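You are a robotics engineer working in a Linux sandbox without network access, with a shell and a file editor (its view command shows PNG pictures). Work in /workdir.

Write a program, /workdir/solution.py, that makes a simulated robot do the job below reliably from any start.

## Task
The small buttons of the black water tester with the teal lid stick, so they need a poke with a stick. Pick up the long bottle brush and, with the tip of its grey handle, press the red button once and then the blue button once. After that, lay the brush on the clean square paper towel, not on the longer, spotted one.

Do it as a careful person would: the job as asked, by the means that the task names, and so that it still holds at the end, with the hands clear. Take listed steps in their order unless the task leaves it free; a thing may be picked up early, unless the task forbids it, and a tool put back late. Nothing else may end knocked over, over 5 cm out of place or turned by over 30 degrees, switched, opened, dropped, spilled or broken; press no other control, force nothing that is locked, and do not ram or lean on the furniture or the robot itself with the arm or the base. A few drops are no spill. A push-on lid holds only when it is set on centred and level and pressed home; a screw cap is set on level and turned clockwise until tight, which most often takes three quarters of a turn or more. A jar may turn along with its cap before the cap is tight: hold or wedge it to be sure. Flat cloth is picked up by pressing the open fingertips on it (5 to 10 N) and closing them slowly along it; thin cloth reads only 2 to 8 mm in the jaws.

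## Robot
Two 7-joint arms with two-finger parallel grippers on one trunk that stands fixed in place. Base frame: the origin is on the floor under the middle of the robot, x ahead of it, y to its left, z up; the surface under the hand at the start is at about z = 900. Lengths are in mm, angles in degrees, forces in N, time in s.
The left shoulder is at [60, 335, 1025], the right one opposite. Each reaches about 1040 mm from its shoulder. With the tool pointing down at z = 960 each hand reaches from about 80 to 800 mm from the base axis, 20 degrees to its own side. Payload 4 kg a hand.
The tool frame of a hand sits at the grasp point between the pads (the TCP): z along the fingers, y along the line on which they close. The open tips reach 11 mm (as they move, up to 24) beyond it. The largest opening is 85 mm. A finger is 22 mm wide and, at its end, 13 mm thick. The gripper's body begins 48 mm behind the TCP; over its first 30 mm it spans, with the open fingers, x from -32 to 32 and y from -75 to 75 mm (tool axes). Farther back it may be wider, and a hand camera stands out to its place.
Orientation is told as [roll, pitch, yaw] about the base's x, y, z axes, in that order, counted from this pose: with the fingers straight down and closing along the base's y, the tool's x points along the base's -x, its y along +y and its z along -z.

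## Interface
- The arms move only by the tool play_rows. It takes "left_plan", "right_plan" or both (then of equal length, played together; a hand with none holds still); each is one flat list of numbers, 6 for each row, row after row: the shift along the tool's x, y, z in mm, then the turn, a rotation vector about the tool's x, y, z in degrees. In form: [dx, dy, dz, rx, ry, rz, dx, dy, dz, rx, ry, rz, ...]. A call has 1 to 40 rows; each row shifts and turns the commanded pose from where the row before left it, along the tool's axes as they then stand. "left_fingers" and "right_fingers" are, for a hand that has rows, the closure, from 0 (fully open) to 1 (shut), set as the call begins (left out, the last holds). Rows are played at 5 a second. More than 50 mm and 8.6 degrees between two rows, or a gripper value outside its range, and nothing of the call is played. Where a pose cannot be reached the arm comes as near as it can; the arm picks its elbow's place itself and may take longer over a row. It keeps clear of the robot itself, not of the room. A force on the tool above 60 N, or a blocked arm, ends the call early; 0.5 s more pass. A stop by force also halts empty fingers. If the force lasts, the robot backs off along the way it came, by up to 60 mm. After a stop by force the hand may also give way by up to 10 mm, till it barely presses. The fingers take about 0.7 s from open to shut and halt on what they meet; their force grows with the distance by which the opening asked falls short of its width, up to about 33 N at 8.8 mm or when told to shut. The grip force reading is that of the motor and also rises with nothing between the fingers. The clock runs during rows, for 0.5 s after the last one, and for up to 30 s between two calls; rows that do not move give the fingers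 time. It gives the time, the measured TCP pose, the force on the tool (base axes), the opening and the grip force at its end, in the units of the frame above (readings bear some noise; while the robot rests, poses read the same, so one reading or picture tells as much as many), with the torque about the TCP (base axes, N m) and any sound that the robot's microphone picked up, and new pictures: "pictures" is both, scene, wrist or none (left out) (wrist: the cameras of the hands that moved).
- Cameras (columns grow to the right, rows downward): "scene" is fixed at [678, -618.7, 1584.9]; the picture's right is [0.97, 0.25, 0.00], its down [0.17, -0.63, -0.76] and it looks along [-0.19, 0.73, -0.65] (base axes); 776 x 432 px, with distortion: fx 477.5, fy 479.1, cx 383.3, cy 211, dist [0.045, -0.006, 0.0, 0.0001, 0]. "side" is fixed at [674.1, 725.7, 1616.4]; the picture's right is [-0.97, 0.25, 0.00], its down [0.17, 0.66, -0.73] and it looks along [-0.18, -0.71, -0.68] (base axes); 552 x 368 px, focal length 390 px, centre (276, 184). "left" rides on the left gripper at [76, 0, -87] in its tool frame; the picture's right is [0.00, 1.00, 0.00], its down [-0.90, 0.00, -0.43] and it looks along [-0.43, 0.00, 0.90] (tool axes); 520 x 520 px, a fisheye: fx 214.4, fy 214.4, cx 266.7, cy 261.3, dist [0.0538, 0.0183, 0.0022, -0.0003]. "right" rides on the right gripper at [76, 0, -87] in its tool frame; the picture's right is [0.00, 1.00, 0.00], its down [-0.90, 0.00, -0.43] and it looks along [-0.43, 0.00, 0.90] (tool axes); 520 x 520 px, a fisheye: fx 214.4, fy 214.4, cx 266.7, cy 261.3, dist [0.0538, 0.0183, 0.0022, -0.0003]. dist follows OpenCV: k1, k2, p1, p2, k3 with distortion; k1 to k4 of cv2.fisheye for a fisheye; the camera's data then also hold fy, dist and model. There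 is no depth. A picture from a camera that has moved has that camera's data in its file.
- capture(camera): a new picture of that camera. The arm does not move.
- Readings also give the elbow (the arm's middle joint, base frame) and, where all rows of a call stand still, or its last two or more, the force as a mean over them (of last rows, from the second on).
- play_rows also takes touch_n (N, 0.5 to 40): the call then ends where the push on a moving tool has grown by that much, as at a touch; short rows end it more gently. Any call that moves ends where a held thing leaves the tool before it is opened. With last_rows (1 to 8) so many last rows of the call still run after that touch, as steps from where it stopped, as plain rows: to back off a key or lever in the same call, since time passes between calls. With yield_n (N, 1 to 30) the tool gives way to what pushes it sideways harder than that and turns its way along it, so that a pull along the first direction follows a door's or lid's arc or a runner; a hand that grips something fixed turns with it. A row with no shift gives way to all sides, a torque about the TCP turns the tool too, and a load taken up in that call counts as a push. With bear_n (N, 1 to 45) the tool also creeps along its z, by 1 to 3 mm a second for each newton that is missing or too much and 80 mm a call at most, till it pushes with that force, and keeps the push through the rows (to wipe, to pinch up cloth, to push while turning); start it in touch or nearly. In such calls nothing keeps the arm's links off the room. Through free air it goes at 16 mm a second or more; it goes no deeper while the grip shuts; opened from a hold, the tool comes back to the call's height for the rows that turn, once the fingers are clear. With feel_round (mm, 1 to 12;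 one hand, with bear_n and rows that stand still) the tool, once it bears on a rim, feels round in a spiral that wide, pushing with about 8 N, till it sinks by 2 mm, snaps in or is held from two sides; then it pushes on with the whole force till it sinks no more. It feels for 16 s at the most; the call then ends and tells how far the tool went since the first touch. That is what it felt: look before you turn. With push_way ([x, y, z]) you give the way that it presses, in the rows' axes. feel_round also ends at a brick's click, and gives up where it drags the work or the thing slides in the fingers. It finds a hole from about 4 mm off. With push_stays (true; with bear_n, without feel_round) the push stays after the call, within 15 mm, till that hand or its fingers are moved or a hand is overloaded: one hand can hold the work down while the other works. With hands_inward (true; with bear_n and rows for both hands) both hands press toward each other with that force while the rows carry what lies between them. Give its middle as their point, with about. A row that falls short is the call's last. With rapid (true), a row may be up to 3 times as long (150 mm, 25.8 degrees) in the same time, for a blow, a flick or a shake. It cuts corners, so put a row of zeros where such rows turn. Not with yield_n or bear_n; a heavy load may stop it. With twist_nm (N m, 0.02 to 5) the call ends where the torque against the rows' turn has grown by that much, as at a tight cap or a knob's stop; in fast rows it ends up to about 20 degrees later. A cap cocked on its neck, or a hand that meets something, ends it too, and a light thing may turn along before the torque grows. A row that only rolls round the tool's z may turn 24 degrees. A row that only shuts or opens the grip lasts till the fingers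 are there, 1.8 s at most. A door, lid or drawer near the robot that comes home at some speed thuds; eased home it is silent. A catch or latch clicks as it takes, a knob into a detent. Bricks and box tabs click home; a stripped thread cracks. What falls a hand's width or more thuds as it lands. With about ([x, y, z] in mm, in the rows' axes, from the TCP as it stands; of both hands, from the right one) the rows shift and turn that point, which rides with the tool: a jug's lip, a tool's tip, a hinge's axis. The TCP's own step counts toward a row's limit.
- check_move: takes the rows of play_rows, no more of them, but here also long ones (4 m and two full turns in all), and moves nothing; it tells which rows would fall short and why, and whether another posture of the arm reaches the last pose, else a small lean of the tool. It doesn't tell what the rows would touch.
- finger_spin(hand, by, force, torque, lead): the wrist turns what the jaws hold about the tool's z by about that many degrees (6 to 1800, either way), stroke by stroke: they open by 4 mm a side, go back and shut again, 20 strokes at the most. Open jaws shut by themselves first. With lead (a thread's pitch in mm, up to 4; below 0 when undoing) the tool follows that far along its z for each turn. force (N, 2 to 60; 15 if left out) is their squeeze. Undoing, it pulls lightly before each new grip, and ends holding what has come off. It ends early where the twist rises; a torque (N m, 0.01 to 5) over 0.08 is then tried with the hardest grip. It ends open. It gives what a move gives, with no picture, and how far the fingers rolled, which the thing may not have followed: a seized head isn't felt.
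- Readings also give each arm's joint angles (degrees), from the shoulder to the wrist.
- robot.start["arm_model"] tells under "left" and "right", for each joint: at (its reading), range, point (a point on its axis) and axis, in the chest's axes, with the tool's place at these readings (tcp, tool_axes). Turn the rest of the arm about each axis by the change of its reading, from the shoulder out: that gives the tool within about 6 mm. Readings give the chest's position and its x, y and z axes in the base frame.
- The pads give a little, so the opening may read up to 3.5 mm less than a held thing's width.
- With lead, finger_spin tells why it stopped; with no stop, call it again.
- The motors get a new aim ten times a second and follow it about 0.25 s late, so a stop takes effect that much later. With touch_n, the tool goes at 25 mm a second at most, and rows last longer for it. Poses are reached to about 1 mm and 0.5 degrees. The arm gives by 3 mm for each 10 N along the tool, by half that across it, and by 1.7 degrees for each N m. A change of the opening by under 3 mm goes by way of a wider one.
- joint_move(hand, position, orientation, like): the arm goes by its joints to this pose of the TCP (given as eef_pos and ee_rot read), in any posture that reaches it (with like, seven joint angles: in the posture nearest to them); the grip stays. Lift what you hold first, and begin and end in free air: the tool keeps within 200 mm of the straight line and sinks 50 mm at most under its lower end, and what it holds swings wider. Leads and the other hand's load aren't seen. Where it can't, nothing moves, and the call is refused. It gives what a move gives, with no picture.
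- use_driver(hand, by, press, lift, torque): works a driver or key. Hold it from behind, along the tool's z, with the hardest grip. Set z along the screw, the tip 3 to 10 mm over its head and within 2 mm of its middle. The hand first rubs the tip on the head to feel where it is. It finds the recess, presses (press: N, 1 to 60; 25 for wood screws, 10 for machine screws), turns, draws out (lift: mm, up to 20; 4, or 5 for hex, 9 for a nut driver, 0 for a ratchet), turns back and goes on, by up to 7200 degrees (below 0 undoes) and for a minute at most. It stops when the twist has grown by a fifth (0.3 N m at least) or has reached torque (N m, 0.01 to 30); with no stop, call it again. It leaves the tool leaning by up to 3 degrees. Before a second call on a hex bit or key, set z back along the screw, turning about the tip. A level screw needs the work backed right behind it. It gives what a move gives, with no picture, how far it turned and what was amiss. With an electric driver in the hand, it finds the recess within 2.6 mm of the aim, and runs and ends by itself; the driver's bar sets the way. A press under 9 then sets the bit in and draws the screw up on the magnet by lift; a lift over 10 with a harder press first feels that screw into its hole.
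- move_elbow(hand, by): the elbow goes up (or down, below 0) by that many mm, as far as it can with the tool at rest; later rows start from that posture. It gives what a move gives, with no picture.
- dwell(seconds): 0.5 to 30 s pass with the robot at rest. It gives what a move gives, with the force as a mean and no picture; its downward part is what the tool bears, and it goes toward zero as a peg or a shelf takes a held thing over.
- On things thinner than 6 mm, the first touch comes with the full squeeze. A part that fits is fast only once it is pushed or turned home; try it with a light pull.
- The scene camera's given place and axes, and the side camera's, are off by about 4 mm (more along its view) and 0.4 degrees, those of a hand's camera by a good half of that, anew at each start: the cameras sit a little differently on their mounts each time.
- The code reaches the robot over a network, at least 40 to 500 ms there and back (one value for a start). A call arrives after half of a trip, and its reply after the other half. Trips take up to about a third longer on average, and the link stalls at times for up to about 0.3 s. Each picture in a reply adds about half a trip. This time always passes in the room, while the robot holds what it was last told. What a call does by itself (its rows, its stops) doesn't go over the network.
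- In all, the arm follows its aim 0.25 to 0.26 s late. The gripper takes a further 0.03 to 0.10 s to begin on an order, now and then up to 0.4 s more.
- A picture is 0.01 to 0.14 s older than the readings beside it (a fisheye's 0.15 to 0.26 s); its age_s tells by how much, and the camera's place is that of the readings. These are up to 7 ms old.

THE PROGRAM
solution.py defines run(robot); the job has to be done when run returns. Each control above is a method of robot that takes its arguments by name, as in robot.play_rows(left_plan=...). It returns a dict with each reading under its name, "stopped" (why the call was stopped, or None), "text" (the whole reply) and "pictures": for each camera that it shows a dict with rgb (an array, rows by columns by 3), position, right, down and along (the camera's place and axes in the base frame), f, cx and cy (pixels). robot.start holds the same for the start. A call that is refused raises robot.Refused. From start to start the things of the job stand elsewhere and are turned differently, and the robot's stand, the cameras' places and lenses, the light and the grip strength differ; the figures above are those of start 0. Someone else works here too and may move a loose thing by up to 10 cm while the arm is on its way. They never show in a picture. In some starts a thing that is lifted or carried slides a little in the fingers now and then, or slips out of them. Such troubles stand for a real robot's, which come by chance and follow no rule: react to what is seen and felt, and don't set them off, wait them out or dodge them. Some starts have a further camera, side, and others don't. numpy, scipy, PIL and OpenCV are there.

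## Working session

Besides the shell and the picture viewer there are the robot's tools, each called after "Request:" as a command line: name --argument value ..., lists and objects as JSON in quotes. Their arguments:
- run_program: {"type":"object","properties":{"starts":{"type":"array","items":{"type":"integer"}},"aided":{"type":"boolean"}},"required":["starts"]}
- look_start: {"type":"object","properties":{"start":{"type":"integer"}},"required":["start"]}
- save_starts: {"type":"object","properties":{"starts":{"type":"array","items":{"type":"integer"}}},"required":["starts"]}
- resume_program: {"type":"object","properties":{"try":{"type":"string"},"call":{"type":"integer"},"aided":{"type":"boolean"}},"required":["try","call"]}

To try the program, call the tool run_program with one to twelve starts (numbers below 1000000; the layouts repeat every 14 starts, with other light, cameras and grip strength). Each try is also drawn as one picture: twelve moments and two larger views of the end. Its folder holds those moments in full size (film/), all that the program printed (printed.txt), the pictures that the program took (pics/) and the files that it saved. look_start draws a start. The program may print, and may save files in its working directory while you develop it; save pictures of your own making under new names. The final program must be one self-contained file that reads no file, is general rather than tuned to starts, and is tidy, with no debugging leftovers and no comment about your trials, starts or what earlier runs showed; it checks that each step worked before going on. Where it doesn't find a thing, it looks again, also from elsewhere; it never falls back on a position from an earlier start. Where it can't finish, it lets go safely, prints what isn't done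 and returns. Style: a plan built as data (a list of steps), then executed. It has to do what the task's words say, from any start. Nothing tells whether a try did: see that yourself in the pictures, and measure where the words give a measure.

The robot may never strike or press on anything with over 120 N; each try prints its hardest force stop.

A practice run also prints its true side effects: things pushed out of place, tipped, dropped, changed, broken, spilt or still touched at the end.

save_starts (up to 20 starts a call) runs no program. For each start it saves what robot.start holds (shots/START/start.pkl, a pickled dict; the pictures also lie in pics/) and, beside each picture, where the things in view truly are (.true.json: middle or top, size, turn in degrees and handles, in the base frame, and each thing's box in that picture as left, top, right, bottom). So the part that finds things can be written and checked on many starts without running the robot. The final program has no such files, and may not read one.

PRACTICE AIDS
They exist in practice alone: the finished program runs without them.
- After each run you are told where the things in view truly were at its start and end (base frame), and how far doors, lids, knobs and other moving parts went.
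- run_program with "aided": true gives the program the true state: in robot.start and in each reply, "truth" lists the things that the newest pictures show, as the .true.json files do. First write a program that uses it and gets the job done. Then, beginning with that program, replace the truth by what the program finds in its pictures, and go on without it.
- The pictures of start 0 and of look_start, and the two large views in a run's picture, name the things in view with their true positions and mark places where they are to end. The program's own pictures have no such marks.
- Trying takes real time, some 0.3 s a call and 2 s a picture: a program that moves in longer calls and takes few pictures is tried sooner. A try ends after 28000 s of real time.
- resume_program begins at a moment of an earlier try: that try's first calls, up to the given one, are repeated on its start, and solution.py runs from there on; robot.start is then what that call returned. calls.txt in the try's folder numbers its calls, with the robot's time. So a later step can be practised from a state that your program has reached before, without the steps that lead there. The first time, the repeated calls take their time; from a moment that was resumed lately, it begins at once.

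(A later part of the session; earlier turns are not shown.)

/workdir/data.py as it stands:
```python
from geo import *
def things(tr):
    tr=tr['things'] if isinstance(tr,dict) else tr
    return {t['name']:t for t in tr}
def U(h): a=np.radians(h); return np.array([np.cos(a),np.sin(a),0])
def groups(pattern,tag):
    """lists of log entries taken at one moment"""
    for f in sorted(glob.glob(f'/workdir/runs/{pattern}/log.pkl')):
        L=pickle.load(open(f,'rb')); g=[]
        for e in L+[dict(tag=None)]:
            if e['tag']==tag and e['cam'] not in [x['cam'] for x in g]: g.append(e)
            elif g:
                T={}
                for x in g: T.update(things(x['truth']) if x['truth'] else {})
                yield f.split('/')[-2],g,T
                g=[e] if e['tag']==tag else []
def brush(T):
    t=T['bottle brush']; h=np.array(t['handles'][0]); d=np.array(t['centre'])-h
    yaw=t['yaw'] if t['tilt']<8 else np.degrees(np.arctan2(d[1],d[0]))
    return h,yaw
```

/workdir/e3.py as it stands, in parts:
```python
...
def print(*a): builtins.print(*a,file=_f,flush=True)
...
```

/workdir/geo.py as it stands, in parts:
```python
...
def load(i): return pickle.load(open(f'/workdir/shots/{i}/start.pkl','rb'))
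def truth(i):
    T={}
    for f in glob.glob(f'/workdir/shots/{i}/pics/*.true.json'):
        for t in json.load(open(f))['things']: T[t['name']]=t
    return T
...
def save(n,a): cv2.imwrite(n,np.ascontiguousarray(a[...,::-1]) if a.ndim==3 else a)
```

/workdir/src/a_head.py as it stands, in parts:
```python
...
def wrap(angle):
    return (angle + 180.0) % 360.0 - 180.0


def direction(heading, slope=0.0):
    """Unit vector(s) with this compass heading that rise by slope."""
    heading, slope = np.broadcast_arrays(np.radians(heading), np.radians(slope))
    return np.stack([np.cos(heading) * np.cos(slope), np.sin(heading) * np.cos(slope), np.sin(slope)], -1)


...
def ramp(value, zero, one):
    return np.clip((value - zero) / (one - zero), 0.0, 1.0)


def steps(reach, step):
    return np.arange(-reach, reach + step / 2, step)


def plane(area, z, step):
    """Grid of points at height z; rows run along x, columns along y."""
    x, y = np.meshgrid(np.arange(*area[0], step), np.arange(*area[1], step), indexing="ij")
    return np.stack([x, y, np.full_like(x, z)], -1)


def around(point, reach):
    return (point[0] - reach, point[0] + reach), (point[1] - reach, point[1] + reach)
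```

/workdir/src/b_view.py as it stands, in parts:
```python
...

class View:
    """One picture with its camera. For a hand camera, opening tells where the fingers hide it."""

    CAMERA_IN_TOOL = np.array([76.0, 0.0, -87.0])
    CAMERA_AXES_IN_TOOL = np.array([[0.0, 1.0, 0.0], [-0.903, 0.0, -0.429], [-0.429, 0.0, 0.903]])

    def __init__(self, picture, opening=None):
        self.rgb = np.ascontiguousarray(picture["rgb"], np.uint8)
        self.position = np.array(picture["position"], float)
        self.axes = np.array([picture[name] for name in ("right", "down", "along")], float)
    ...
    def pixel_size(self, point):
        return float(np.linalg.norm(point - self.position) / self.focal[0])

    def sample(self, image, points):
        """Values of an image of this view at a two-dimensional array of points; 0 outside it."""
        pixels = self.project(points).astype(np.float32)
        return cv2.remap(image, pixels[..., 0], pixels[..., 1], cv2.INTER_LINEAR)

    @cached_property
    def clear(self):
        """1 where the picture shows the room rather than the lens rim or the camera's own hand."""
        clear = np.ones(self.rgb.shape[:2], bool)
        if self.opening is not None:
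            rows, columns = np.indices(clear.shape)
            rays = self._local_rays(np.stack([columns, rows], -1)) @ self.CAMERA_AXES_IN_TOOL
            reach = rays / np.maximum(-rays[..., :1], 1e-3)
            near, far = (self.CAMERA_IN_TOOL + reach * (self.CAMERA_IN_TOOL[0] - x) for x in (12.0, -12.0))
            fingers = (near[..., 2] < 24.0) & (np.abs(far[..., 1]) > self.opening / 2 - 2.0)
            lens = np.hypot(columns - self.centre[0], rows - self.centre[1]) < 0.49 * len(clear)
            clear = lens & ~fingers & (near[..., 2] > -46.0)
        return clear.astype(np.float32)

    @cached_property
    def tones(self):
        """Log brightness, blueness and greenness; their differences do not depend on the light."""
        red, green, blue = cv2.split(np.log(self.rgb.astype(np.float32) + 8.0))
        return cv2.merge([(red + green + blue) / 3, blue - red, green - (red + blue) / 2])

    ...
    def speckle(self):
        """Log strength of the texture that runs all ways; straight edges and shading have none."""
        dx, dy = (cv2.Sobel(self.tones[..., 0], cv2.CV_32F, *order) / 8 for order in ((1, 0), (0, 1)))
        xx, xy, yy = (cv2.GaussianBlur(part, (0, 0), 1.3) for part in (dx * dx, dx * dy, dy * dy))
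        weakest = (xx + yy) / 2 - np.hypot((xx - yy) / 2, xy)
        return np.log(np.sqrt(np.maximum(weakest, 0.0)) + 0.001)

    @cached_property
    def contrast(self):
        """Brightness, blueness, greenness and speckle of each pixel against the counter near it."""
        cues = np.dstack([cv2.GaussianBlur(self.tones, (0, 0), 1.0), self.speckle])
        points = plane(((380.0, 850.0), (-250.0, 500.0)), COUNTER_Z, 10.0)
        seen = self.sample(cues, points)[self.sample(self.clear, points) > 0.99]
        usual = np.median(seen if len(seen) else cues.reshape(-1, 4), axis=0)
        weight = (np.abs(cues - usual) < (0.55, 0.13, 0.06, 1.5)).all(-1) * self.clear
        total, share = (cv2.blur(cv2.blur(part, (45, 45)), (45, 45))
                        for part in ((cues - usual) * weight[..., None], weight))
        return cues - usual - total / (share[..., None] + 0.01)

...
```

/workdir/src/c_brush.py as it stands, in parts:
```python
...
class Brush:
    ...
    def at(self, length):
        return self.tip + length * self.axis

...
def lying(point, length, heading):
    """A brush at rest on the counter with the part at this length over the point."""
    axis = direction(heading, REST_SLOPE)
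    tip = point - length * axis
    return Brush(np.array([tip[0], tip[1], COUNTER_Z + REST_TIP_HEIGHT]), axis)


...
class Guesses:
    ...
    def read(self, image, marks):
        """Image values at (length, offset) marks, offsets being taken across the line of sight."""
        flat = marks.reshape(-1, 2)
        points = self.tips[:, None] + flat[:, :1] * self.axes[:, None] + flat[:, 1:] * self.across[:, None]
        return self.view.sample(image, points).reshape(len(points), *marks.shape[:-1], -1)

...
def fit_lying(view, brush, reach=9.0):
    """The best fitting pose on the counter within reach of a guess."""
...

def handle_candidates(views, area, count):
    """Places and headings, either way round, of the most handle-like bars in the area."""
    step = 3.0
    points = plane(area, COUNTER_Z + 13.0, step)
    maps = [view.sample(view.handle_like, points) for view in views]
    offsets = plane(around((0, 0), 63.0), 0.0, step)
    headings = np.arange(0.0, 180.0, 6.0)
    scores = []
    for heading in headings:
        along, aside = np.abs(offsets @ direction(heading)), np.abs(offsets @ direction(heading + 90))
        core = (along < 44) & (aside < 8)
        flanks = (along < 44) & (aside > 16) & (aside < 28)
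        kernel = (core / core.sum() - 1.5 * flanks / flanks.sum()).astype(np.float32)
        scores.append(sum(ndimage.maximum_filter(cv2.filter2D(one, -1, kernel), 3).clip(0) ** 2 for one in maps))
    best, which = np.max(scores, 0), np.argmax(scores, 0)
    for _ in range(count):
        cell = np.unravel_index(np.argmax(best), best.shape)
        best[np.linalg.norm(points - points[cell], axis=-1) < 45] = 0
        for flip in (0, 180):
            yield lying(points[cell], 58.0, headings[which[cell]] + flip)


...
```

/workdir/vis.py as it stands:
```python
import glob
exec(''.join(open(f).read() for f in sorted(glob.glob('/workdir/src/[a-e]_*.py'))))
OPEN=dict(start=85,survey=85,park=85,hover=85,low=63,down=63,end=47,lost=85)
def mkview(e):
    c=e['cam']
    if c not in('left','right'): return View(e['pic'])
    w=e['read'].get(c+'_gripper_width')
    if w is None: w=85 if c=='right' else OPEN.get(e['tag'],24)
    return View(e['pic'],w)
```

View /workdir/z.png

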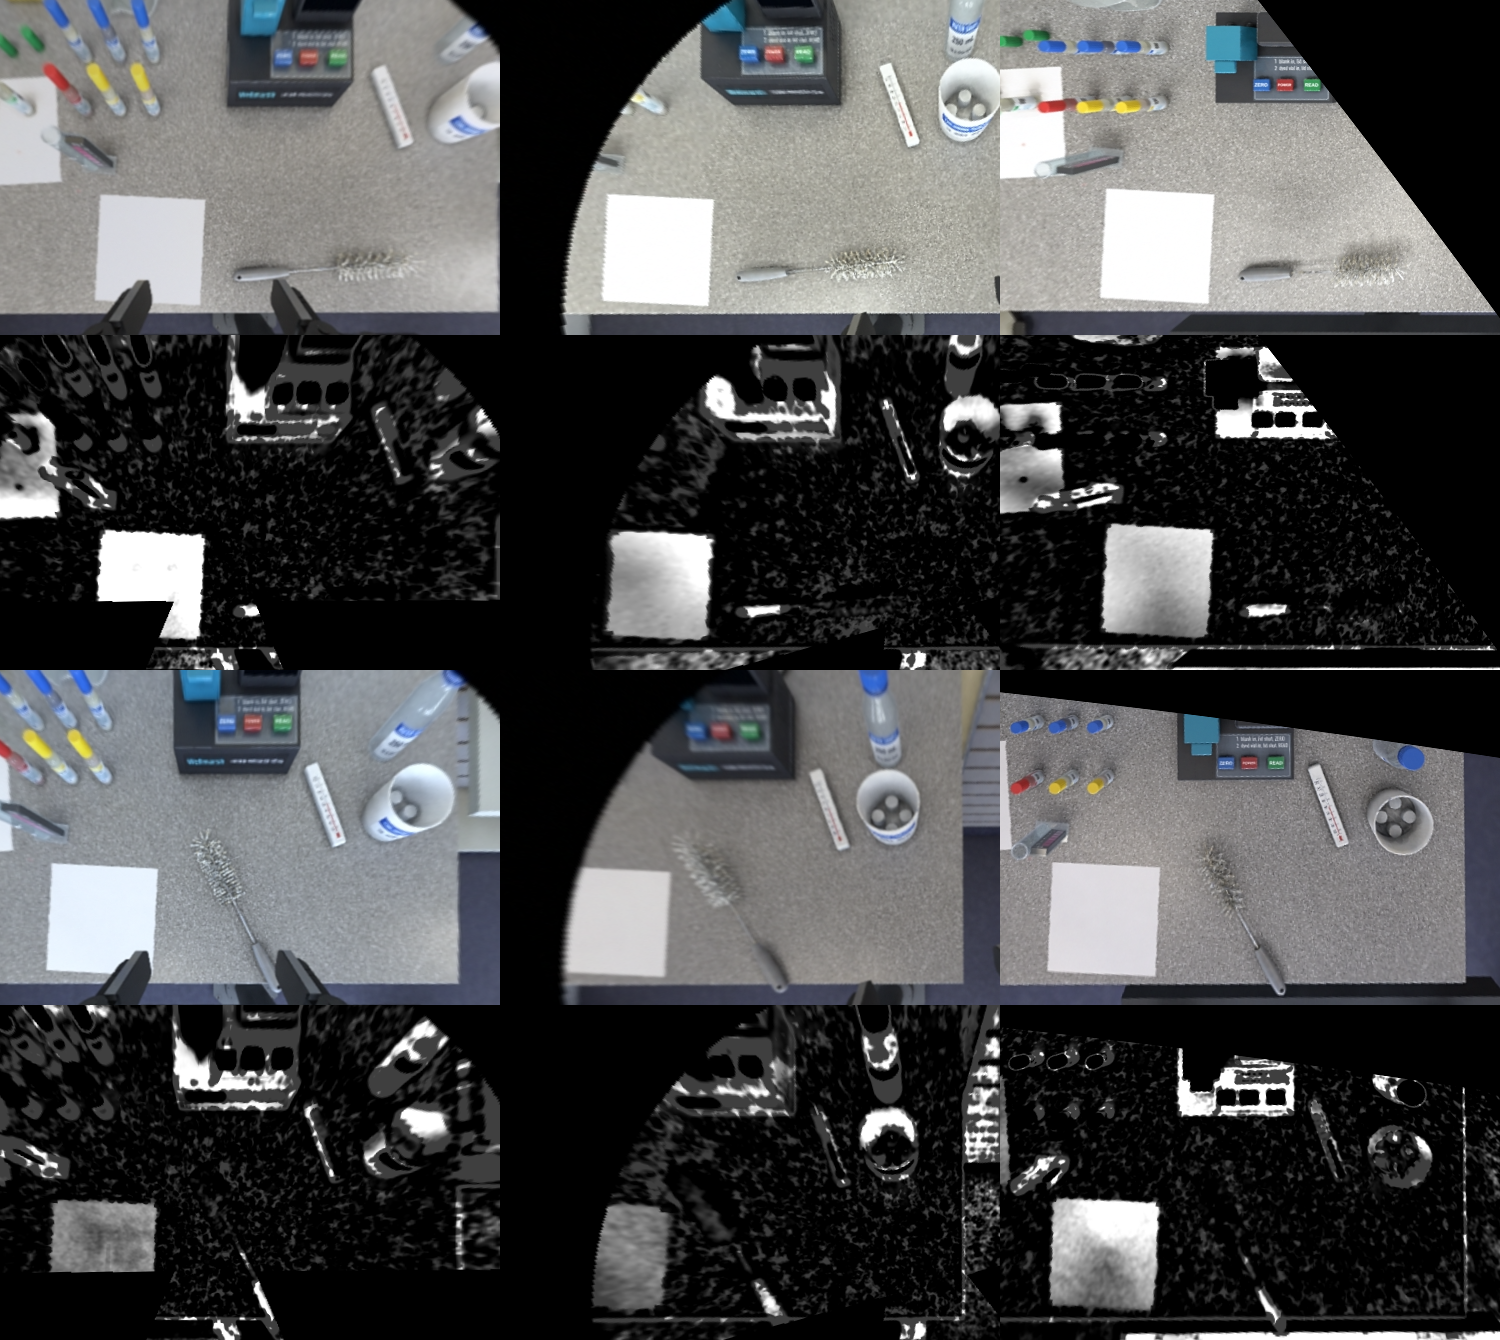

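```bash
cd /workdir && cat > t4.py <<'EOF'
import sys
from data import *
from vis import *
def bristly(v,P,step):
    t=v.sample(v.tones,P); L=cv2.GaussianBlur(t[...,0],(0,0),2.2/step)
    dx,dy=(cv2.Sobel(L,cv2.CV_32F,*o)/8 for o in((1,0),(0,1)))
    xx,xy,yy=(cv2.GaussianBlur(p,(0,0),6/step) for p in(dx*dx,dx*dy,dy*dy))
    w=np.log(np.sqrt(np.maximum((xx+yy)/2-np.hypot((xx-yy)/2,xy),0))+.0005)
    c=v.sample(v.clear,P)>.99
    small=np.where(c,w,np.median(w[c]))[::5,::5]
    bg=cv2.resize(ndimage.percentile_filter(small,35,17),w.shape[::-1])
    con=cv2.GaussianBlur(v.sample(v.contrast,P),(0,0),5/step)
    neutral=ramp(np.abs(con[...,0]),.45,.3)*ramp(np.abs(con[...,1]),.09,.05)*ramp(np.abs(con[...,2]),.05,.03)
    return (w-bg)*c,neutral*c
ims=[]
for pat in sys.argv[2:]:
  for n,g,T in list(groups(pat,sys.argv[1]))[:1]:
    row=[];row2=[]
    for e in g[:3]:
        v=mkview(e); P=plane(((280,950),(-350,650)),930,2.0)[::-1,::-1]
        b,ne=bristly(v,P,2.0)
        row.append(v.sample(v.rgb,P)); row2.append((np.dstack([ramp(b,0,1.2),ramp(b,0,1.2)*ne,ramp(b,0,1.2)*ne])*255).astype(np.uint8))
    ims+= [np.hstack(row2)]
save('z.png',np.vstack(ims))
EOF
python t4.py survey 004_start10 004_start5 004_start7 004_start12
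```

```text
(no output)
```

View /workdir/z.png

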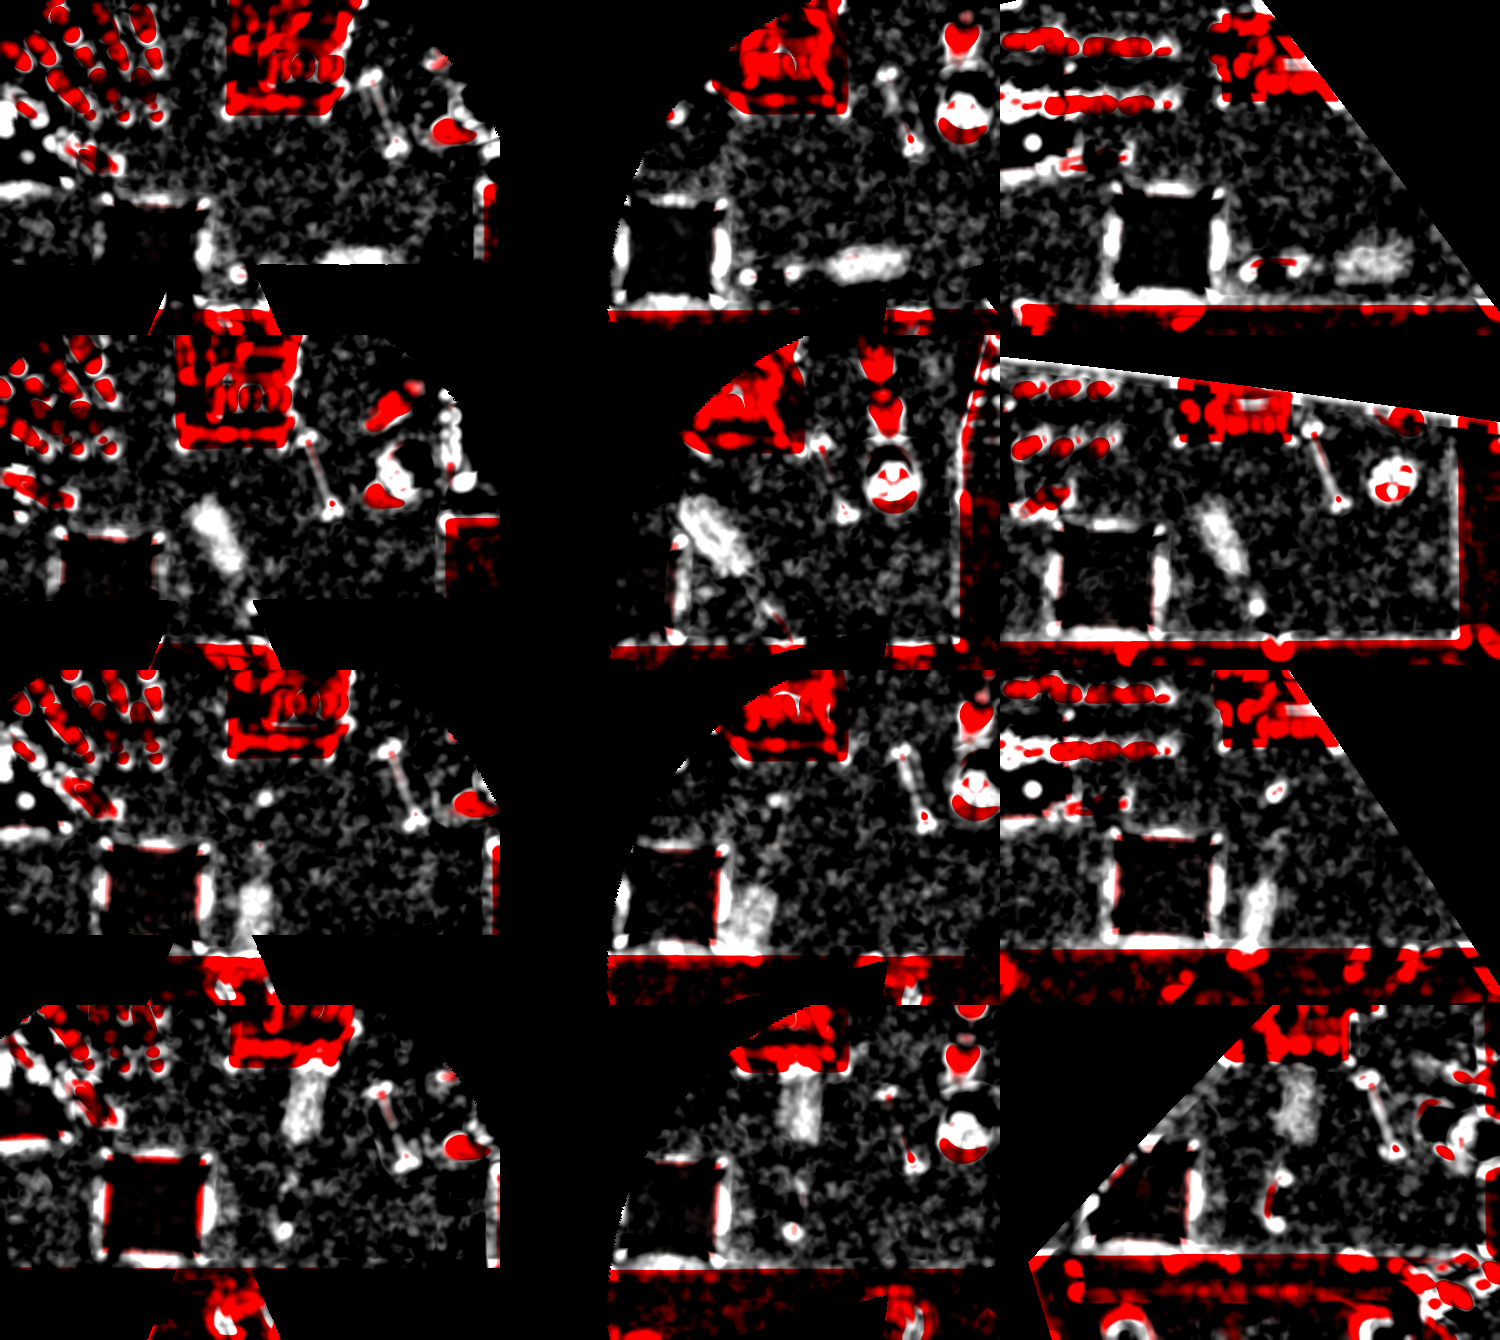

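```bash
cd /workdir && python - <<'EOF'
import re
s=open('src/b_view.py').read()
s=s.replace("""            fingers = (near[..., 2] < 24.0) & (np.abs(far[..., 1]) > self.opening / 2 - 2.0)
""","""            beside = (np.abs(far[..., 1]) > self.opening / 2 - 2.0) & (np.abs(near[..., 1]) < 80.0)
            fingers = beside & (near[..., 2] < 22.0 - 1.2 * (np.abs(near[..., 1]) - self.opening / 2 - 18.0).clip(0))
""")
s=s.replace("""        dx, dy = (cv2.Sobel(self.tones[..., 0], cv2.CV_32F, *order) / 8 for order in ((1, 0), (0, 1)))
        xx, xy, yy = (cv2.GaussianBlur(part, (0, 0), 1.3) for part in (dx * dx, dx * dy, dy * dy))
        weakest = (xx + yy) / 2 - np.hypot((xx - yy) / 2, xy)
        return np.log(np.sqrt(np.maximum(weakest, 0.0)) + 0.001)
""","""        return np.log(gradient_spread(self.tones[..., 0], 1.3)[0] + 0.001)
""")
s=s.replace("""class View:
""",'''def blur(image, sigma):
    return cv2.GaussianBlur(image, (0, 0), sigma)


def gradient_spread(image, sigma):
    """Strength of the local gradients along their weakest and their strongest direction."""
    dx, dy = (cv2.Sobel(image, cv2.CV_32F, *order) / 8 for order in ((1, 0), (0, 1)))
    xx, xy, yy = (blur(part, sigma) for part in (dx * dx, dx * dy, dy * dy))
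    mean, swing = (xx + yy) / 2, np.hypot((xx - yy) / 2, xy)
    return np.sqrt(np.maximum(mean - swing, 0.0)), np.sqrt(mean + swing)


class View:
''',1)
s=s.replace("cv2.GaussianBlur(self.tones, (0, 0), 1.0)","blur(self.tones, 1.0)")
open('src/b_view.py','w').write(s)
s=open('src/c_brush.py').read()
s=s[:s.index('def handle_candidates')]
s+='''def bristle_map(view, area):
    """0 to 1 on a 2 mm grid: colourless, and coarser than the counter in all directions."""
    points = plane(area, COUNTER_Z + BRISTLE_RADIUS, 2.0)
    seen = view.sample(view.clear, points) > 0.99
    weakest, strongest = gradient_spread(blur(view.sample(view.tones, points)[..., 0], 1.1), 3.0)
    coarse = np.log(weakest + 0.0005)
    filled = np.where(seen, coarse, np.median(coarse[seen]) if seen.any() else 0.0)
    usual = cv2.resize(ndimage.percentile_filter(filled[::6, ::6], 40, 15), coarse.shape[::-1])
    bright, blue, green, _ = cv2.split(np.abs(blur(view.sample(view.contrast, points), 2.5)))
    colourless = ramp(bright, 0.55, 0.4) * ramp(blue, 0.1, 0.06) * ramp(green, 0.05, 0.03)
    return seen * colourless * ramp(coarse - usual, 0.2, 0.7) * ramp(weakest / (strongest + 1e-6), 0.3, 0.5)


def merged_maps(views, area):
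    """How handle-like, bristle-like and bare the area looks from above, on a 4 mm grid."""
    low, high = (plane(area, COUNTER_Z + height, 4.0) for height in (13.0, BRISTLE_RADIUS))
    handle = bristles = bare = 0.0
    for view in views:
        handle += view.sample(view.handle_like, low)
        bristles += bristle_map(view, area)[::2, ::2]
        bare += view.sample(view.bare, low)
    low_count, high_count = (sum(view.sample(view.clear, points) for view in views) for points in (low, high))
    return [(total / np.maximum(count, 1.0)).astype(np.float32)
            for total, count in ((handle, low_count), (bristles, high_count), (bare, low_count))]


def brush_candidates(views, area, count):
    """The poses with most of a handle and of bristles behind it, both on bare ground."""
    handle, bristles, bare = merged_maps(views, area)
    offsets = plane(around((2.0, 2.0), 278.0), 0.0, 4.0)
    best, best_heading = np.zeros_like(handle), np.zeros_like(handle)
    for heading in np.arange(-180.0, 180.0, 5.0):
        length, aside = offsets @ direction(heading) + 55.0, np.abs(offsets @ direction(heading + 90))

        def mean(image, first, last, inner, outer):
            patch = (length > first) & (length < last) & (aside >= inner) & (aside < outer)
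            return cv2.filter2D(image, -1, (patch / patch.sum()).astype(np.float32), borderType=cv2.BORDER_CONSTANT)

        bar = (mean(handle, 10, 100, 0, 8) - 1.5 * mean(handle, 10, 100, 17, 30)).clip(0)
        tuft = (mean(bristles, 205, 315, 0, 22) - mean(bristles, 120, 190, 0, 22) / 2).clip(0)
        score = (bar + 0.3 * tuft + 3 * bar * tuft) * mean(bare, 0, 180, 18, 38) ** 2
        best_heading[score > best] = heading
        best = np.maximum(best, score)
    points = plane(area, 0.0, 4.0)
    for _ in range(count):
        cell = np.unravel_index(np.argmax(best), best.shape)
        yield replace(lying(points[cell], 55.0, best_heading[cell]), score=float(best[cell]))
        best[np.linalg.norm(points - points[cell], axis=-1) < 45] = 0
'''
open('src/c_brush.py','w').write(s)
s=open('src/b_view.py').read().rstrip('\n')
s+='''

    @cached_property
    def bare(self):
        """0 to 1: looks like the counter, a soft shadow on it or white paper."""
        bright, blue, green, _ = cv2.split(blur(self.contrast, 1.0))
        colourless = ramp(np.abs(blue), 0.1, 0.05) + ramp(bright, 0.15, 0.3) * ramp(np.abs(blue), 0.22, 0.15)
        return (self.clear * ramp(bright, -0.6, -0.35) * np.minimum(colourless, 1.0)
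                * ramp(np.abs(green), 0.06, 0.035)).astype(np.float32)


'''
open('src/b_view.py','w').write(s)
EOF
cat >> data.py <<'EOF'
def shots(ids):
    for i in ids:
        s=load(i); T=truth(i)
        yield f'shot{i}',[dict(tag='start',cam=c,pic=p,read=s) for c,p in s['pictures'].items()],T
def cases(pat,tag):
    return shots(range(20)) if pat=='shots' else groups(pat,tag)
EOF
cat > t2.py <<'EOF'
import sys,time
from data import *
from vis import *
pat,tag=sys.argv[1:3]; cams=sys.argv[3].split(',') if len(sys.argv)>3 else None
for n,g,T in cases(pat,tag):
    if 'bottle brush' not in T: continue
    h,yaw=brush(T); t0=time.time()
    vs=[mkview(e) for e in g if not cams or e['cam'] in cams]
    if not vs: continue
    F=list(brush_candidates(vs,WORK_AREA,4))
    d=F[0].at(52)-h
    ok=lambda f: np.linalg.norm(f.at(52)-h)<40 and abs(wrap(f.heading-yaw))<30
    print(n,tag,f'true {max([f.score for f in F if ok(f)]+[0]):.2f} other {max([f.score for f in F if not ok(f)]+[0]):.2f} along {d@U(yaw):5.1f} aside {d@U(yaw+90):5.1f} yaw {wrap(F[0].heading-yaw):5.1f}  t {time.time()-t0:.1f}')
EOF
(python t2.py '004_*' survey > a.txt &  python t2.py shots start > b.txt; wait); cat a.txt b.txt
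```

```text
004_start10 survey true 2.44 other 1.10 along   0.9 aside  -1.4 yaw  -1.0  t 11.1
004_start11 survey true 2.30 other 0.95 along  -5.2 aside  -0.4 yaw   2.0  t 7.4
004_start12 survey true 2.62 other 1.04 along   0.1 aside  -0.5 yaw  -3.0  t 6.6
004_start13 survey true 2.30 other 0.98 along   1.9 aside  -0.9 yaw  -2.0  t 6.5
004_start3 survey true 2.74 other 1.23 along   0.2 aside  -0.1 yaw  -1.0  t 6.3
004_start4 survey true 1.68 other 0.79 along   2.0 aside  -1.2 yaw   0.0  t 6.2
004_start5 survey true 1.69 other 0.65 along   3.8 aside   2.0 yaw   2.0  t 6.3
004_start7 survey true 2.72 other 1.07 along  -1.0 aside   0.1 yaw   2.0  t 6.5
004_start8 survey true 2.48 other 0.82 along   6.2 aside   0.3 yaw  -1.0  t 6.7
004_start8 survey true 2.49 other 0.78 along   1.5 aside   2.3 yaw  -1.3  t 6.1
004_start9 survey true 2.43 other 0.81 along  -5.9 aside   0.7 yaw  -2.0  t 6.4
shot0 start true 1.73 other 0.84 along  -1.4 aside   4.8 yaw   1.0  t 12.0
shot1 start true 2.63 other 1.03 along  -1.3 aside   3.2 yaw  -0.0  t 7.9
shot2 start true 1.65 other 0.72 along  -7.3 aside   2.4 yaw   2.0  t 6.7
shot3 start true 2.72 other 1.27 along   0.2 aside  -0.1 yaw  -1.0  t 7.4
shot4 start true 1.38 other 0.60 along  -5.3 aside   2.4 yaw  -5.0  t 7.3
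shot5 start true 1.90 other 0.60 along   7.3 aside   0.3 yaw  -3.0  t 6.3
shot6 start true 2.40 other 0.65 along  11.3 aside  -1.0 yaw   1.0  t 7.3
shot7 start true 2.77 other 0.99 along  -1.5 aside   4.4 yaw  -3.0  t 6.9
shot8 start true 2.48 other 0.68 along   5.5 aside  -3.6 yaw  -1.0  t 6.2
shot9 start true 2.51 other 1.04 along  -1.2 aside   3.8 yaw  -2.0  t 5.9
shot10 start true 2.73 other 1.15 along   4.9 aside  -1.8 yaw  -1.0  t 6.6
shot11 start true 2.05 other 0.99 along  -0.2 aside   2.1 yaw   2.0  t 6.8
shot12 start true 2.54 other 0.98 along  -4.3 aside   3.0 yaw  -3.0  t 7.7
shot13 start true 1.93 other 0.78 along   1.1 aside  -4.8 yaw  -2.0  t 7.8
shot14 start true 1.74 other 0.71 along  -3.4 aside   1.6 yaw  -4.0  t 6.6
shot15 start true 2.83 other 1.12 along  -0.9 aside  -0.8 yaw  -0.0  t 7.0
shot16 start true 1.68 other 0.71 along  -2.4 aside  -4.8 yaw  -3.0  t 6.3
shot17 start true 2.46 other 0.78 along  12.8 aside  -0.7 yaw  -1.0  t 5.6
shot18 start true 2.03 other 0.83 along  -5.3 aside   2.2 yaw   0.0  t 5.6
shot19 start true 2.03 other 0.59 along   7.3 aside   0.3 yaw  -3.0  t 5.5
```

```bash
cd /workdir && python - <<'EOF'
s=open('src/c_brush.py').read()
s=s[:s.index('def merged_maps')]
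s+='''def merged_maps(views, area):
    """How handle-like, bristle-like and bare the area looks from above, on a 4 mm grid."""
    low, high = (plane(area, COUNTER_Z + height, 4.0) for height in (13.0, BRISTLE_RADIUS))
    totals = sum(np.dstack([view.sample(view.handle_like, low), bristle_map(view, area)[::2, ::2],
                            view.sample(view.bare, low)]) for view in views)
    counts = sum(np.dstack([view.sample(view.clear, points) for points in (low, high, low)]) for view in views)
    return (totals / np.maximum(counts, 1.0)).astype(np.float32)


def band_mean(image, first, last, inner, outer):
    """For a handle's tip at each cell of a 4 mm grid: the mean between two lengths and two offsets."""
    length, offset = steps(320.0, 4.0), np.abs(steps(40.0, 4.0))
    along, across = (length >= first) & (length <= last), (offset >= inner) & (offset <= outer)
    return cv2.sepFilter2D(image, -1, across / across.sum(), along / along.sum(), borderType=cv2.BORDER_CONSTANT)


def spot_brush(views, area=WORK_AREA):
    """The pose with most of a handle, on bare ground, and of bristles in line with it."""
    maps = merged_maps(views, area)
    corner, size = np.min(area, 1), np.ptp(area, 1)
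    grid = plane(around((0.0, 0.0), np.linalg.norm(size) / 2), 0.0, 4.0)
    found = []
    for heading in np.arange(-180.0, 180.0, 5.0):
        tips = grid @ np.array([direction(heading), direction(heading + 90), UP]) + [*(corner + size / 2), 0.0]
        cells = ((tips[..., :2] - corner) / 4.0).astype(np.float32)
        handle, bristles, bare = cv2.split(cv2.remap(maps, cells[..., 1], cells[..., 0], cv2.INTER_LINEAR))
        bar = (band_mean(handle, 10, 100, 0, 6) - 1.5 * band_mean(handle, 10, 100, 18, 30)).clip(0)
        tuft = (band_mean(bristles, 205, 315, 0, 22) - band_mean(bristles, 120, 190, 0, 22) / 2).clip(0)
        score = (bar + 0.3 * tuft + 3 * bar * tuft) * band_mean(bare, 0, 180, 18, 38) ** 2
        cell = np.unravel_index(np.argmax(score), score.shape)
        found.append(replace(lying(tips[cell], 0.0, heading), score=float(score[cell])))
    return max(found, key=lambda brush: brush.score)
'''
open('src/c_brush.py','w').write(s)
EOF
cat > t2.py <<'EOF'
import sys,time
from data import *
from vis import *
pat,tag=sys.argv[1:3]; cams=sys.argv[3].split(',') if len(sys.argv)>3 else None
for n,g,T in cases(pat,tag):
    if 'bottle brush' not in T: continue
    h,yaw=brush(T); t0=time.time()
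    vs=[mkview(e) for e in g if not cams or e['cam'] in cams]
    if not vs: continue
    f=spot_brush(vs); d=f.at(52)-h; t1=time.time()
    q=fit_lying(vs[0],f); e=q.at(52)-h
    print(n,tag,f'{f.score:.2f} al {d@U(yaw):5.1f} as {d@U(yaw+90):5.1f} yaw {wrap(f.heading-yaw):5.1f} | {q.score:.2f} al {e@U(yaw):5.1f} as {e@U(yaw+90):5.1f} yaw {wrap(q.heading-yaw):5.1f} t {t1-t0:.1f} {time.time()-t1:.1f}')
EOF
( (for t in hover low down; do python t2.py '00[34]_*' $t; done) > a.txt &  (for t in lost end; do python t2.py '00[34]_*' $t; done; python t2.py '004_*' end left;python t2.py '004_*' survey left; python t2.py '004_*' survey right,scene) > b.txt; wait); cat a.txt b.txt
```

```text
003_start0 hover 1.58 al  -6.2 as   4.7 yaw  -4.0 | 0.75 al  -0.4 as   1.6 yaw  -1.5 t 6.2 0.0
003_start0 hover 1.44 al  -7.5 as   3.5 yaw  -3.0 | 0.75 al  -3.6 as   1.0 yaw  -1.5 t 4.8 0.0
003_start1 hover 2.48 al  -7.0 as   3.1 yaw   0.0 | 0.79 al  -1.0 as   1.2 yaw  -0.5 t 5.9 0.0
003_start2 hover 1.55 al -11.4 as   6.9 yaw  -3.0 | 0.68 al  -8.7 as   1.3 yaw  -1.5 t 4.4 0.0
003_start3 hover 1.08 al  42.7 as -179.3 yaw  54.0 | 0.43 al  41.4 as -182.0 yaw  60.0 t 4.3 0.0
003_start4 hover 2.06 al  -5.1 as   4.6 yaw  -5.0 | 0.81 al  -1.4 as   0.6 yaw  -2.0 t 4.5 0.0
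003_start4 hover 1.95 al  -3.9 as   6.5 yaw  -6.0 | 0.80 al  -0.3 as   0.7 yaw  -1.5 t 4.3 0.0
003_start5 hover 2.78 al   3.8 as  -1.9 yaw  -3.0 | 0.78 al  -4.2 as  -2.0 yaw  -1.0 t 4.7 0.0
004_start10 hover 2.08 al  -7.3 as  -0.3 yaw  -1.0 | 0.79 al  -3.3 as   1.4 yaw   0.0 t 5.0 0.0
004_start10 hover 1.98 al -10.4 as   1.4 yaw  -1.0 | 0.76 al  -3.4 as   2.3 yaw  -1.0 t 4.1 0.0
004_start11 hover 1.99 al  -6.6 as  -2.6 yaw   2.0 | 0.82 al   2.3 as   1.5 yaw  -1.0 t 4.2 0.0
004_start12 hover 1.96 al  -0.9 as  -2.2 yaw  -3.0 | 0.78 al   0.2 as  -0.6 yaw  -1.5 t 4.1 0.0
004_start12 hover 1.59 al  -3.9 as   0.7 yaw  -5.0 | 0.78 al   0.1 as   0.6 yaw  -2.0 t 3.8 0.0
004_start13 hover 1.90 al  -2.7 as  -1.7 yaw   3.0 | 0.78 al  -0.7 as  -0.8 yaw  -0.5 t 3.6 0.0
004_start13 hover 1.94 al  -4.3 as  -1.1 yaw  -1.0 | 0.80 al  -1.3 as  -0.5 yaw   0.0 t 3.7 0.0
004_start3 hover 1.90 al  -8.5 as  -2.2 yaw  -1.0 | 0.77 al  -1.5 as  -2.3 yaw  -1.0 t 3.8 0.0
004_start4 hover 1.97 al  -9.1 as   5.0 yaw  -5.0 | 0.81 al  -1.4 as   0.6 yaw  -2.0 t 3.8 0.0
004_start5 hover 1.12 al   5.4 as   5.8 yaw   2.0 | 0.78 al  -3.5 as   3.4 yaw  -1.5 t 4.0 0.0
004_start7 hover 2.16 al  -7.8 as   8.2 yaw  -3.0 | 0.78 al  -1.0 as   4.3 yaw  -1.0 t 4.5 0.0
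004_start7 hover 1.97 al -19.4 as   7.2 yaw  -4.0 | 0.69 al  -8.5 as   4.8 yaw  -1.5 t 4.5 0.0
004_start8 hover 1.31 al   0.2 as   0.5 yaw  -1.0 | 0.84 al  -0.8 as   0.7 yaw  -1.5 t 4.4 0.0
004_start8 hover 1.80 al  -3.1 as   1.1 yaw  -1.3 | 0.90 al  -2.0 as   1.7 yaw  -3.8 t 5.1 0.0
004_start9 hover 1.78 al  -8.6 as   1.9 yaw  -2.0 | 0.77 al   0.3 as   0.7 yaw  -2.5 t 5.3 0.0
004_start9 hover 1.95 al  -6.4 as   2.2 yaw  -3.0 | 0.80 al  -0.5 as   0.6 yaw  -2.0 t 4.3 0.0
003_start0 low 1.76 al  -3.3 as   7.3 yaw  -3.0 | 0.77 al  -4.6 as   2.2 yaw  -2.0 t 4.1 0.0
003_start0 low 0.64 al  50.3 as -200.5 yaw  67.0 | 0.56 al  49.3 as -205.5 yaw  74.0 t 4.3 0.1
003_start1 low 1.12 al -27.0 as   3.1 yaw   0.0 | 0.60 al -16.0 as   1.2 yaw  -0.5 t 4.0 0.0
003_start2 low 0.81 al  50.4 as -183.4 yaw 117.0 | 0.55 al  49.9 as -192.5 yaw 110.5 t 4.5 0.0
003_start3 low 0.58 al  39.6 as   1.0 yaw  -1.0 | 0.38 al  47.6 as   0.0 yaw  -1.5 t 4.2 0.0
003_start4 low 0.64 al  48.6 as 155.5 yaw -61.0 | 0.50 al  48.1 as 154.0 yaw -57.0 t 4.7 0.0
003_start4 low 0.84 al -19.7 as   2.6 yaw  -1.0 | 0.70 al  -8.8 as   0.5 yaw  -1.5 t 4.6 0.0
003_start5 low 2.39 al   0.0 as   2.3 yaw  -3.0 | 0.85 al  -2.2 as  -1.0 yaw  -1.5 t 3.8 0.0
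004_start10 low 0.60 al -318.7 as -47.7 yaw  14.0 | 0.60 al -306.3 as -51.2 yaw   7.0 t 3.6 0.0
004_start10 low 0.78 al -30.5 as  -2.3 yaw  -1.0 | 0.61 al -19.4 as   2.8 yaw  -2.0 t 4.2 0.0
004_start11 low 0.82 al   5.4 as  -2.2 yaw   2.0 | 0.80 al  -0.7 as   1.3 yaw  -0.5 t 4.3 0.0
004_start12 low 0.35 al  45.6 as   3.0 yaw  10.0 | 0.43 al  36.6 as  -1.8 yaw   3.0 t 4.7 0.0
004_start12 low 0.86 al   6.3 as  -4.8 yaw 170.0 | 0.62 al   7.0 as  -0.1 yaw 176.5 t 4.6 0.0
004_start13 low 0.74 al   5.6 as  -2.5 yaw   4.0 | 0.76 al   2.6 as  -0.5 yaw  -0.5 t 4.3 0.0
004_start13 low 0.76 al  -0.3 as  -1.2 yaw  -1.0 | 0.77 al  -0.3 as  -0.5 yaw   0.0 t 4.0 0.0
004_start3 low 0.94 al -26.1 as  -4.1 yaw   4.0 | 0.67 al -15.4 as  -0.2 yaw  -1.0 t 4.0 0.0
004_start4 low 0.74 al  -2.2 as   4.6 yaw   0.0 | 0.77 al  -3.1 as  -0.0 yaw  -1.5 t 4.3 0.0
004_start5 low 0.50 al  24.2 as   5.1 yaw  -3.0 | 0.60 al  13.1 as   3.3 yaw  -2.0 t 4.6 0.0
004_start7 low 0.54 al -261.2 as 469.1 yaw -49.0 | 0.65 al -268.9 as 477.1 yaw -47.0 t 4.3 0.0
004_start7 low 0.82 al  10.8 as   2.6 yaw -179.0 | 0.55 al  13.5 as   2.9 yaw 174.0 t 4.4 0.0
004_start8 low 0.49 al   9.2 as   0.3 yaw   4.0 | 0.80 al  -1.8 as   0.2 yaw  -1.5 t 4.6 0.0
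004_start8 low 0.75 al   0.9 as   1.0 yaw  -1.3 | 0.87 al  -3.1 as   1.6 yaw  -3.3 t 4.4 0.0
004_start9 low 0.59 al   3.6 as   2.7 yaw   2.0 | 0.71 al   3.6 as  -1.0 yaw  -3.0 t 5.6 0.0
004_start9 low 0.88 al   8.4 as   3.3 yaw -178.0 | 0.58 al  13.4 as  -1.0 yaw 176.0 t 4.9 0.0
003_start0 down 0.27 al  71.3 as -108.9 yaw  87.0 | 0.51 al  70.1 as -111.8 yaw  83.0 t 4.2 0.0
003_start1 down 0.39 al   5.0 as  -0.9 yaw   0.0 | 0.67 al   3.0 as  -1.0 yaw   0.5 t 4.6 0.0
003_start2 down 0.57 al -86.1 as -237.1 yaw  47.0 | 0.59 al -92.2 as -243.4 yaw  54.0 t 4.5 0.1
003_start3 down 1.08 al  -4.5 as  -6.2 yaw  -1.0 | 0.68 al   0.5 as  -1.6 yaw   0.0 t 3.9 0.0
003_start4 down 0.49 al   0.4 as   6.2 yaw  -1.0 | 0.73 al  -0.7 as   0.3 yaw  -1.0 t 3.7 0.0
003_start5 down 2.44 al   0.0 as   2.3 yaw  -3.0 | 0.85 al  -1.2 as  -1.2 yaw  -1.0 t 4.0 0.0
004_start10 down 0.50 al  10.3 as  -2.6 yaw 179.0 | 0.49 al  19.4 as   1.3 yaw -177.0 t 4.7 0.0
004_start11 down 0.55 al   0.4 as  -2.6 yaw  -3.0 | 0.71 al  -2.4 as  -0.4 yaw   0.5 t 4.3 0.0
004_start12 down 0.49 al  -4.3 as  -3.3 yaw  -5.0 | 0.71 al -12.0 as   0.7 yaw  -2.0 t 3.9 0.0
004_start13 down 0.38 al  -0.4 as  -5.2 yaw  -1.0 | 0.64 al  -5.3 as  -0.4 yaw   0.0 t 4.5 0.0
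004_start3 down 0.55 al  -0.5 as  -2.3 yaw  -1.0 | 0.74 al   3.5 as  -0.3 yaw  -1.5 t 4.4 0.0
004_start4 down 0.45 al  -6.2 as   4.6 yaw   0.0 | 0.68 al  -3.2 as  -1.2 yaw  -1.0 t 4.7 0.0
004_start5 down 0.21 al   9.2 as   3.0 yaw   7.0 | 0.67 al  -1.8 as   1.7 yaw   0.0 t 4.7 0.0
004_start7 down 0.34 al   2.0 as  -1.9 yaw   1.0 | 0.62 al   3.9 as   3.8 yaw  -1.5 t 4.6 0.0
004_start8 down 0.24 al  13.2 as   0.6 yaw   4.0 | 0.66 al   2.4 as  -2.0 yaw   0.0 t 4.3 0.0
004_start8 down 0.46 al   4.9 as   0.9 yaw  -1.3 | 0.85 al  -6.1 as   1.7 yaw  -3.3 t 4.4 0.0
004_start9 down 0.38 al  -4.4 as   2.4 yaw   2.0 | 0.70 al  -2.3 as   0.5 yaw  -1.5 t 4.9 0.1
003_start3 lost 1.56 al  -0.5 as  -2.3 yaw  -1.0 | 0.74 al   2.6 as   3.1 yaw   1.0 t 6.7 0.0
003_start4 lost 1.68 al   1.5 as   0.3 yaw   0.8 | 0.39 al  11.9 as -11.3 yaw   7.8 t 6.3 0.0
003_start5 lost 1.57 al   8.0 as   1.9 yaw  -3.0 | 0.62 al  -3.2 as  -2.2 yaw  -0.5 t 5.2 0.0
004_start8 lost 2.11 al   4.9 as   0.9 yaw  -1.3 | 0.83 al   0.9 as   0.3 yaw  -2.8 t 4.6 0.0
003_start0 end 0.72 al  -9.0 as  -6.4 yaw  -2.0 | 0.53 al   1.3 as   0.8 yaw   0.0 t 4.5 0.0
003_start1 end 1.42 al  -1.6 as  -4.8 yaw  -3.0 | 0.60 al   1.7 as   0.4 yaw  -0.5 t 4.7 0.0
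003_start2 end 1.08 al  -4.2 as  -4.0 yaw  -3.0 | 0.56 al  -2.0 as   0.3 yaw  -0.5 t 4.3 0.0
004_start10 end 1.18 al  -5.9 as  -4.3 yaw  -2.0 | 0.58 al  -0.6 as   3.1 yaw  -0.5 t 4.4 0.0
004_start11 end 0.72 al 141.7 as 438.4 yaw -52.0 | 0.19 al 137.1 as 432.2 yaw -59.0 t 4.1 0.0
004_start12 end 0.70 al  32.9 as  54.8 yaw  43.0 | 0.44 al  31.8 as  48.6 yaw  50.0 t 4.6 0.0
004_start13 end 1.06 al  -2.3 as  -3.7 yaw   2.0 | 0.54 al   2.6 as  -0.2 yaw   0.5 t 4.8 0.0
004_start3 end 1.38 al  -2.4 as  -4.5 yaw  -2.0 | 0.66 al  -0.3 as  -1.0 yaw  -0.5 t 4.5 0.0
004_start4 end 0.72 al -22.2 as   4.3 yaw  -2.0 | 0.52 al -18.3 as  -1.0 yaw   2.0 t 4.4 0.0
004_start5 end 1.44 al  -0.0 as  -4.7 yaw  -3.0 | 0.63 al  -0.7 as  -0.3 yaw  -0.5 t 4.1 0.0
004_start7 end 1.55 al   2.9 as  -1.8 yaw  -2.0 | 0.61 al   0.9 as  -2.1 yaw  -0.5 t 4.0 0.0
004_start8 end 1.02 al -20.7 as  -4.6 yaw  -2.1 | 0.49 al -23.5 as  -0.0 yaw  -4.1 t 4.1 0.0
004_start9 end 1.02 al -17.2 as  -3.1 yaw   3.6 | 0.58 al -17.2 as  -2.3 yaw   4.6 t 4.8 0.0
004_start10 end 1.24 al  -5.8 as  -0.3 yaw  -2.0 | 0.57 al  -0.7 as   3.0 yaw   0.0 t 4.1 0.0
004_start11 end 0.71 al  32.3 as  48.0 yaw  43.0 | 0.46 al  33.5 as  49.8 yaw  49.5 t 4.9 0.0
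004_start12 end 1.01 al  30.2 as  33.0 yaw  -7.0 | 0.34 al  40.8 as  27.8 yaw -12.0 t 4.3 0.0
004_start13 end 0.92 al  42.7 as  56.4 yaw  42.0 | 0.42 al  34.7 as  50.6 yaw  49.0 t 4.3 0.0
004_start3 end 1.49 al  -2.4 as  -4.5 yaw  -2.0 | 0.66 al  -0.3 as  -1.0 yaw  -0.5 t 4.2 0.0
004_start4 end 0.97 al   1.5 as  -4.6 yaw  -2.0 | 0.58 al   3.6 as  -1.1 yaw  -0.5 t 3.9 0.0
004_start5 end 1.76 al   4.0 as  -4.9 yaw  -3.0 | 0.63 al  -0.7 as  -0.2 yaw  -0.5 t 5.0 0.0
004_start7 end 1.55 al   2.9 as  -1.8 yaw  -2.0 | 0.61 al   0.9 as  -2.1 yaw  -0.5 t 4.4 0.0
004_start8 end 1.07 al  -4.7 as  -5.2 yaw  -2.1 | 0.55 al  -1.6 as  -0.3 yaw  -2.1 t 5.4 0.0
004_start9 end 1.19 al  -9.2 as  -2.5 yaw   3.6 | 0.62 al  -0.3 as   0.0 yaw   3.6 t 5.2 0.0
004_start10 survey 0.85 al -47.3 as   0.4 yaw  -1.0 | 0.31 al -37.3 as   0.1 yaw  -0.5 t 3.9 0.0
004_start11 survey 3.56 al  -2.7 as   1.6 yaw   2.0 | 0.76 al  -1.7 as   3.3 yaw  -1.0 t 4.2 0.0
004_start12 survey 3.19 al   3.1 as  -2.4 yaw  -3.0 | 0.64 al   6.0 as  -4.8 yaw  -2.0 t 3.7 0.0
004_start13 survey 3.07 al  -4.5 as   2.9 yaw  -2.0 | 0.65 al  -6.6 as  -1.0 yaw   2.0 t 3.6 0.0
004_start3 survey 3.35 al  -4.4 as   1.8 yaw  -1.0 | 0.81 al   0.6 as   1.7 yaw  -1.0 t 4.7 0.0
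004_start4 survey 2.29 al  -5.4 as   0.6 yaw  -5.0 | 0.58 al  -7.5 as  -0.0 yaw  -1.5 t 4.3 0.0
004_start5 survey 1.21 al  20.2 as   5.3 yaw  -3.0 | 0.59 al   9.2 as   6.0 yaw  -3.5 t 4.2 0.0
004_start7 survey 2.71 al  -8.2 as   0.2 yaw  -3.0 | 0.74 al  -0.3 as  -1.8 yaw  -1.0 t 4.5 0.0
004_start8 survey 3.16 al   8.1 as  -3.6 yaw  -1.0 | 0.76 al   1.1 as  -1.3 yaw  -1.5 t 4.6 0.0
004_start8 survey 3.56 al   0.8 as  -3.0 yaw  -1.3 | 0.87 al   0.9 as  -1.7 yaw  -2.8 t 3.8 0.0
004_start9 survey 2.44 al  -0.6 as   1.6 yaw  -2.0 | 0.64 al  -3.8 as  -2.4 yaw  -1.5 t 4.0 0.0
004_start10 survey 2.56 al   4.6 as  -4.5 yaw  -1.0 | 0.71 al  -4.4 as  -1.0 yaw   1.5 t 4.6 0.0
004_start11 survey 2.32 al  -6.7 as   1.4 yaw   2.0 | 0.74 al  -5.6 as  -1.8 yaw  -1.0 t 4.3 0.0
004_start12 survey 2.71 al   0.1 as   3.5 yaw   2.0 | 0.66 al   2.2 as   1.0 yaw   0.5 t 4.2 0.0
004_start13 survey 2.45 al  -0.7 as  -5.3 yaw  -2.0 | 0.71 al  -4.5 as   0.6 yaw  -1.0 t 4.2 0.0
004_start3 survey 2.75 al  -4.5 as  -2.2 yaw  -1.0 | 0.64 al -10.5 as  -5.2 yaw  -0.5 t 5.1 0.1
004_start4 survey 1.08 al  -1.4 as   0.3 yaw  -5.0 | 0.80 al   1.5 as  -0.9 yaw  -1.5 t 4.8 0.0
004_start5 survey 1.68 al   1.7 as  -2.3 yaw   2.0 | 0.56 al  -6.3 as  -2.9 yaw  -1.0 t 5.5 0.0
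004_start7 survey 3.20 al  -0.0 as   3.8 yaw  -3.0 | 0.68 al  -1.2 as  -0.0 yaw   0.0 t 4.3 0.0
004_start8 survey 2.34 al   8.2 as   0.4 yaw  -1.0 | 0.61 al  -1.7 as   4.4 yaw  -0.5 t 4.2 0.0
004_start8 survey 2.42 al   1.0 as   5.0 yaw  -1.3 | 0.57 al   1.1 as   6.5 yaw  -3.3 t 4.3 0.0
004_start9 survey 2.80 al  -4.6 as   1.8 yaw  -2.0 | 0.78 al   2.3 as   0.5 yaw  -2.0 t 4.2 0.0
```

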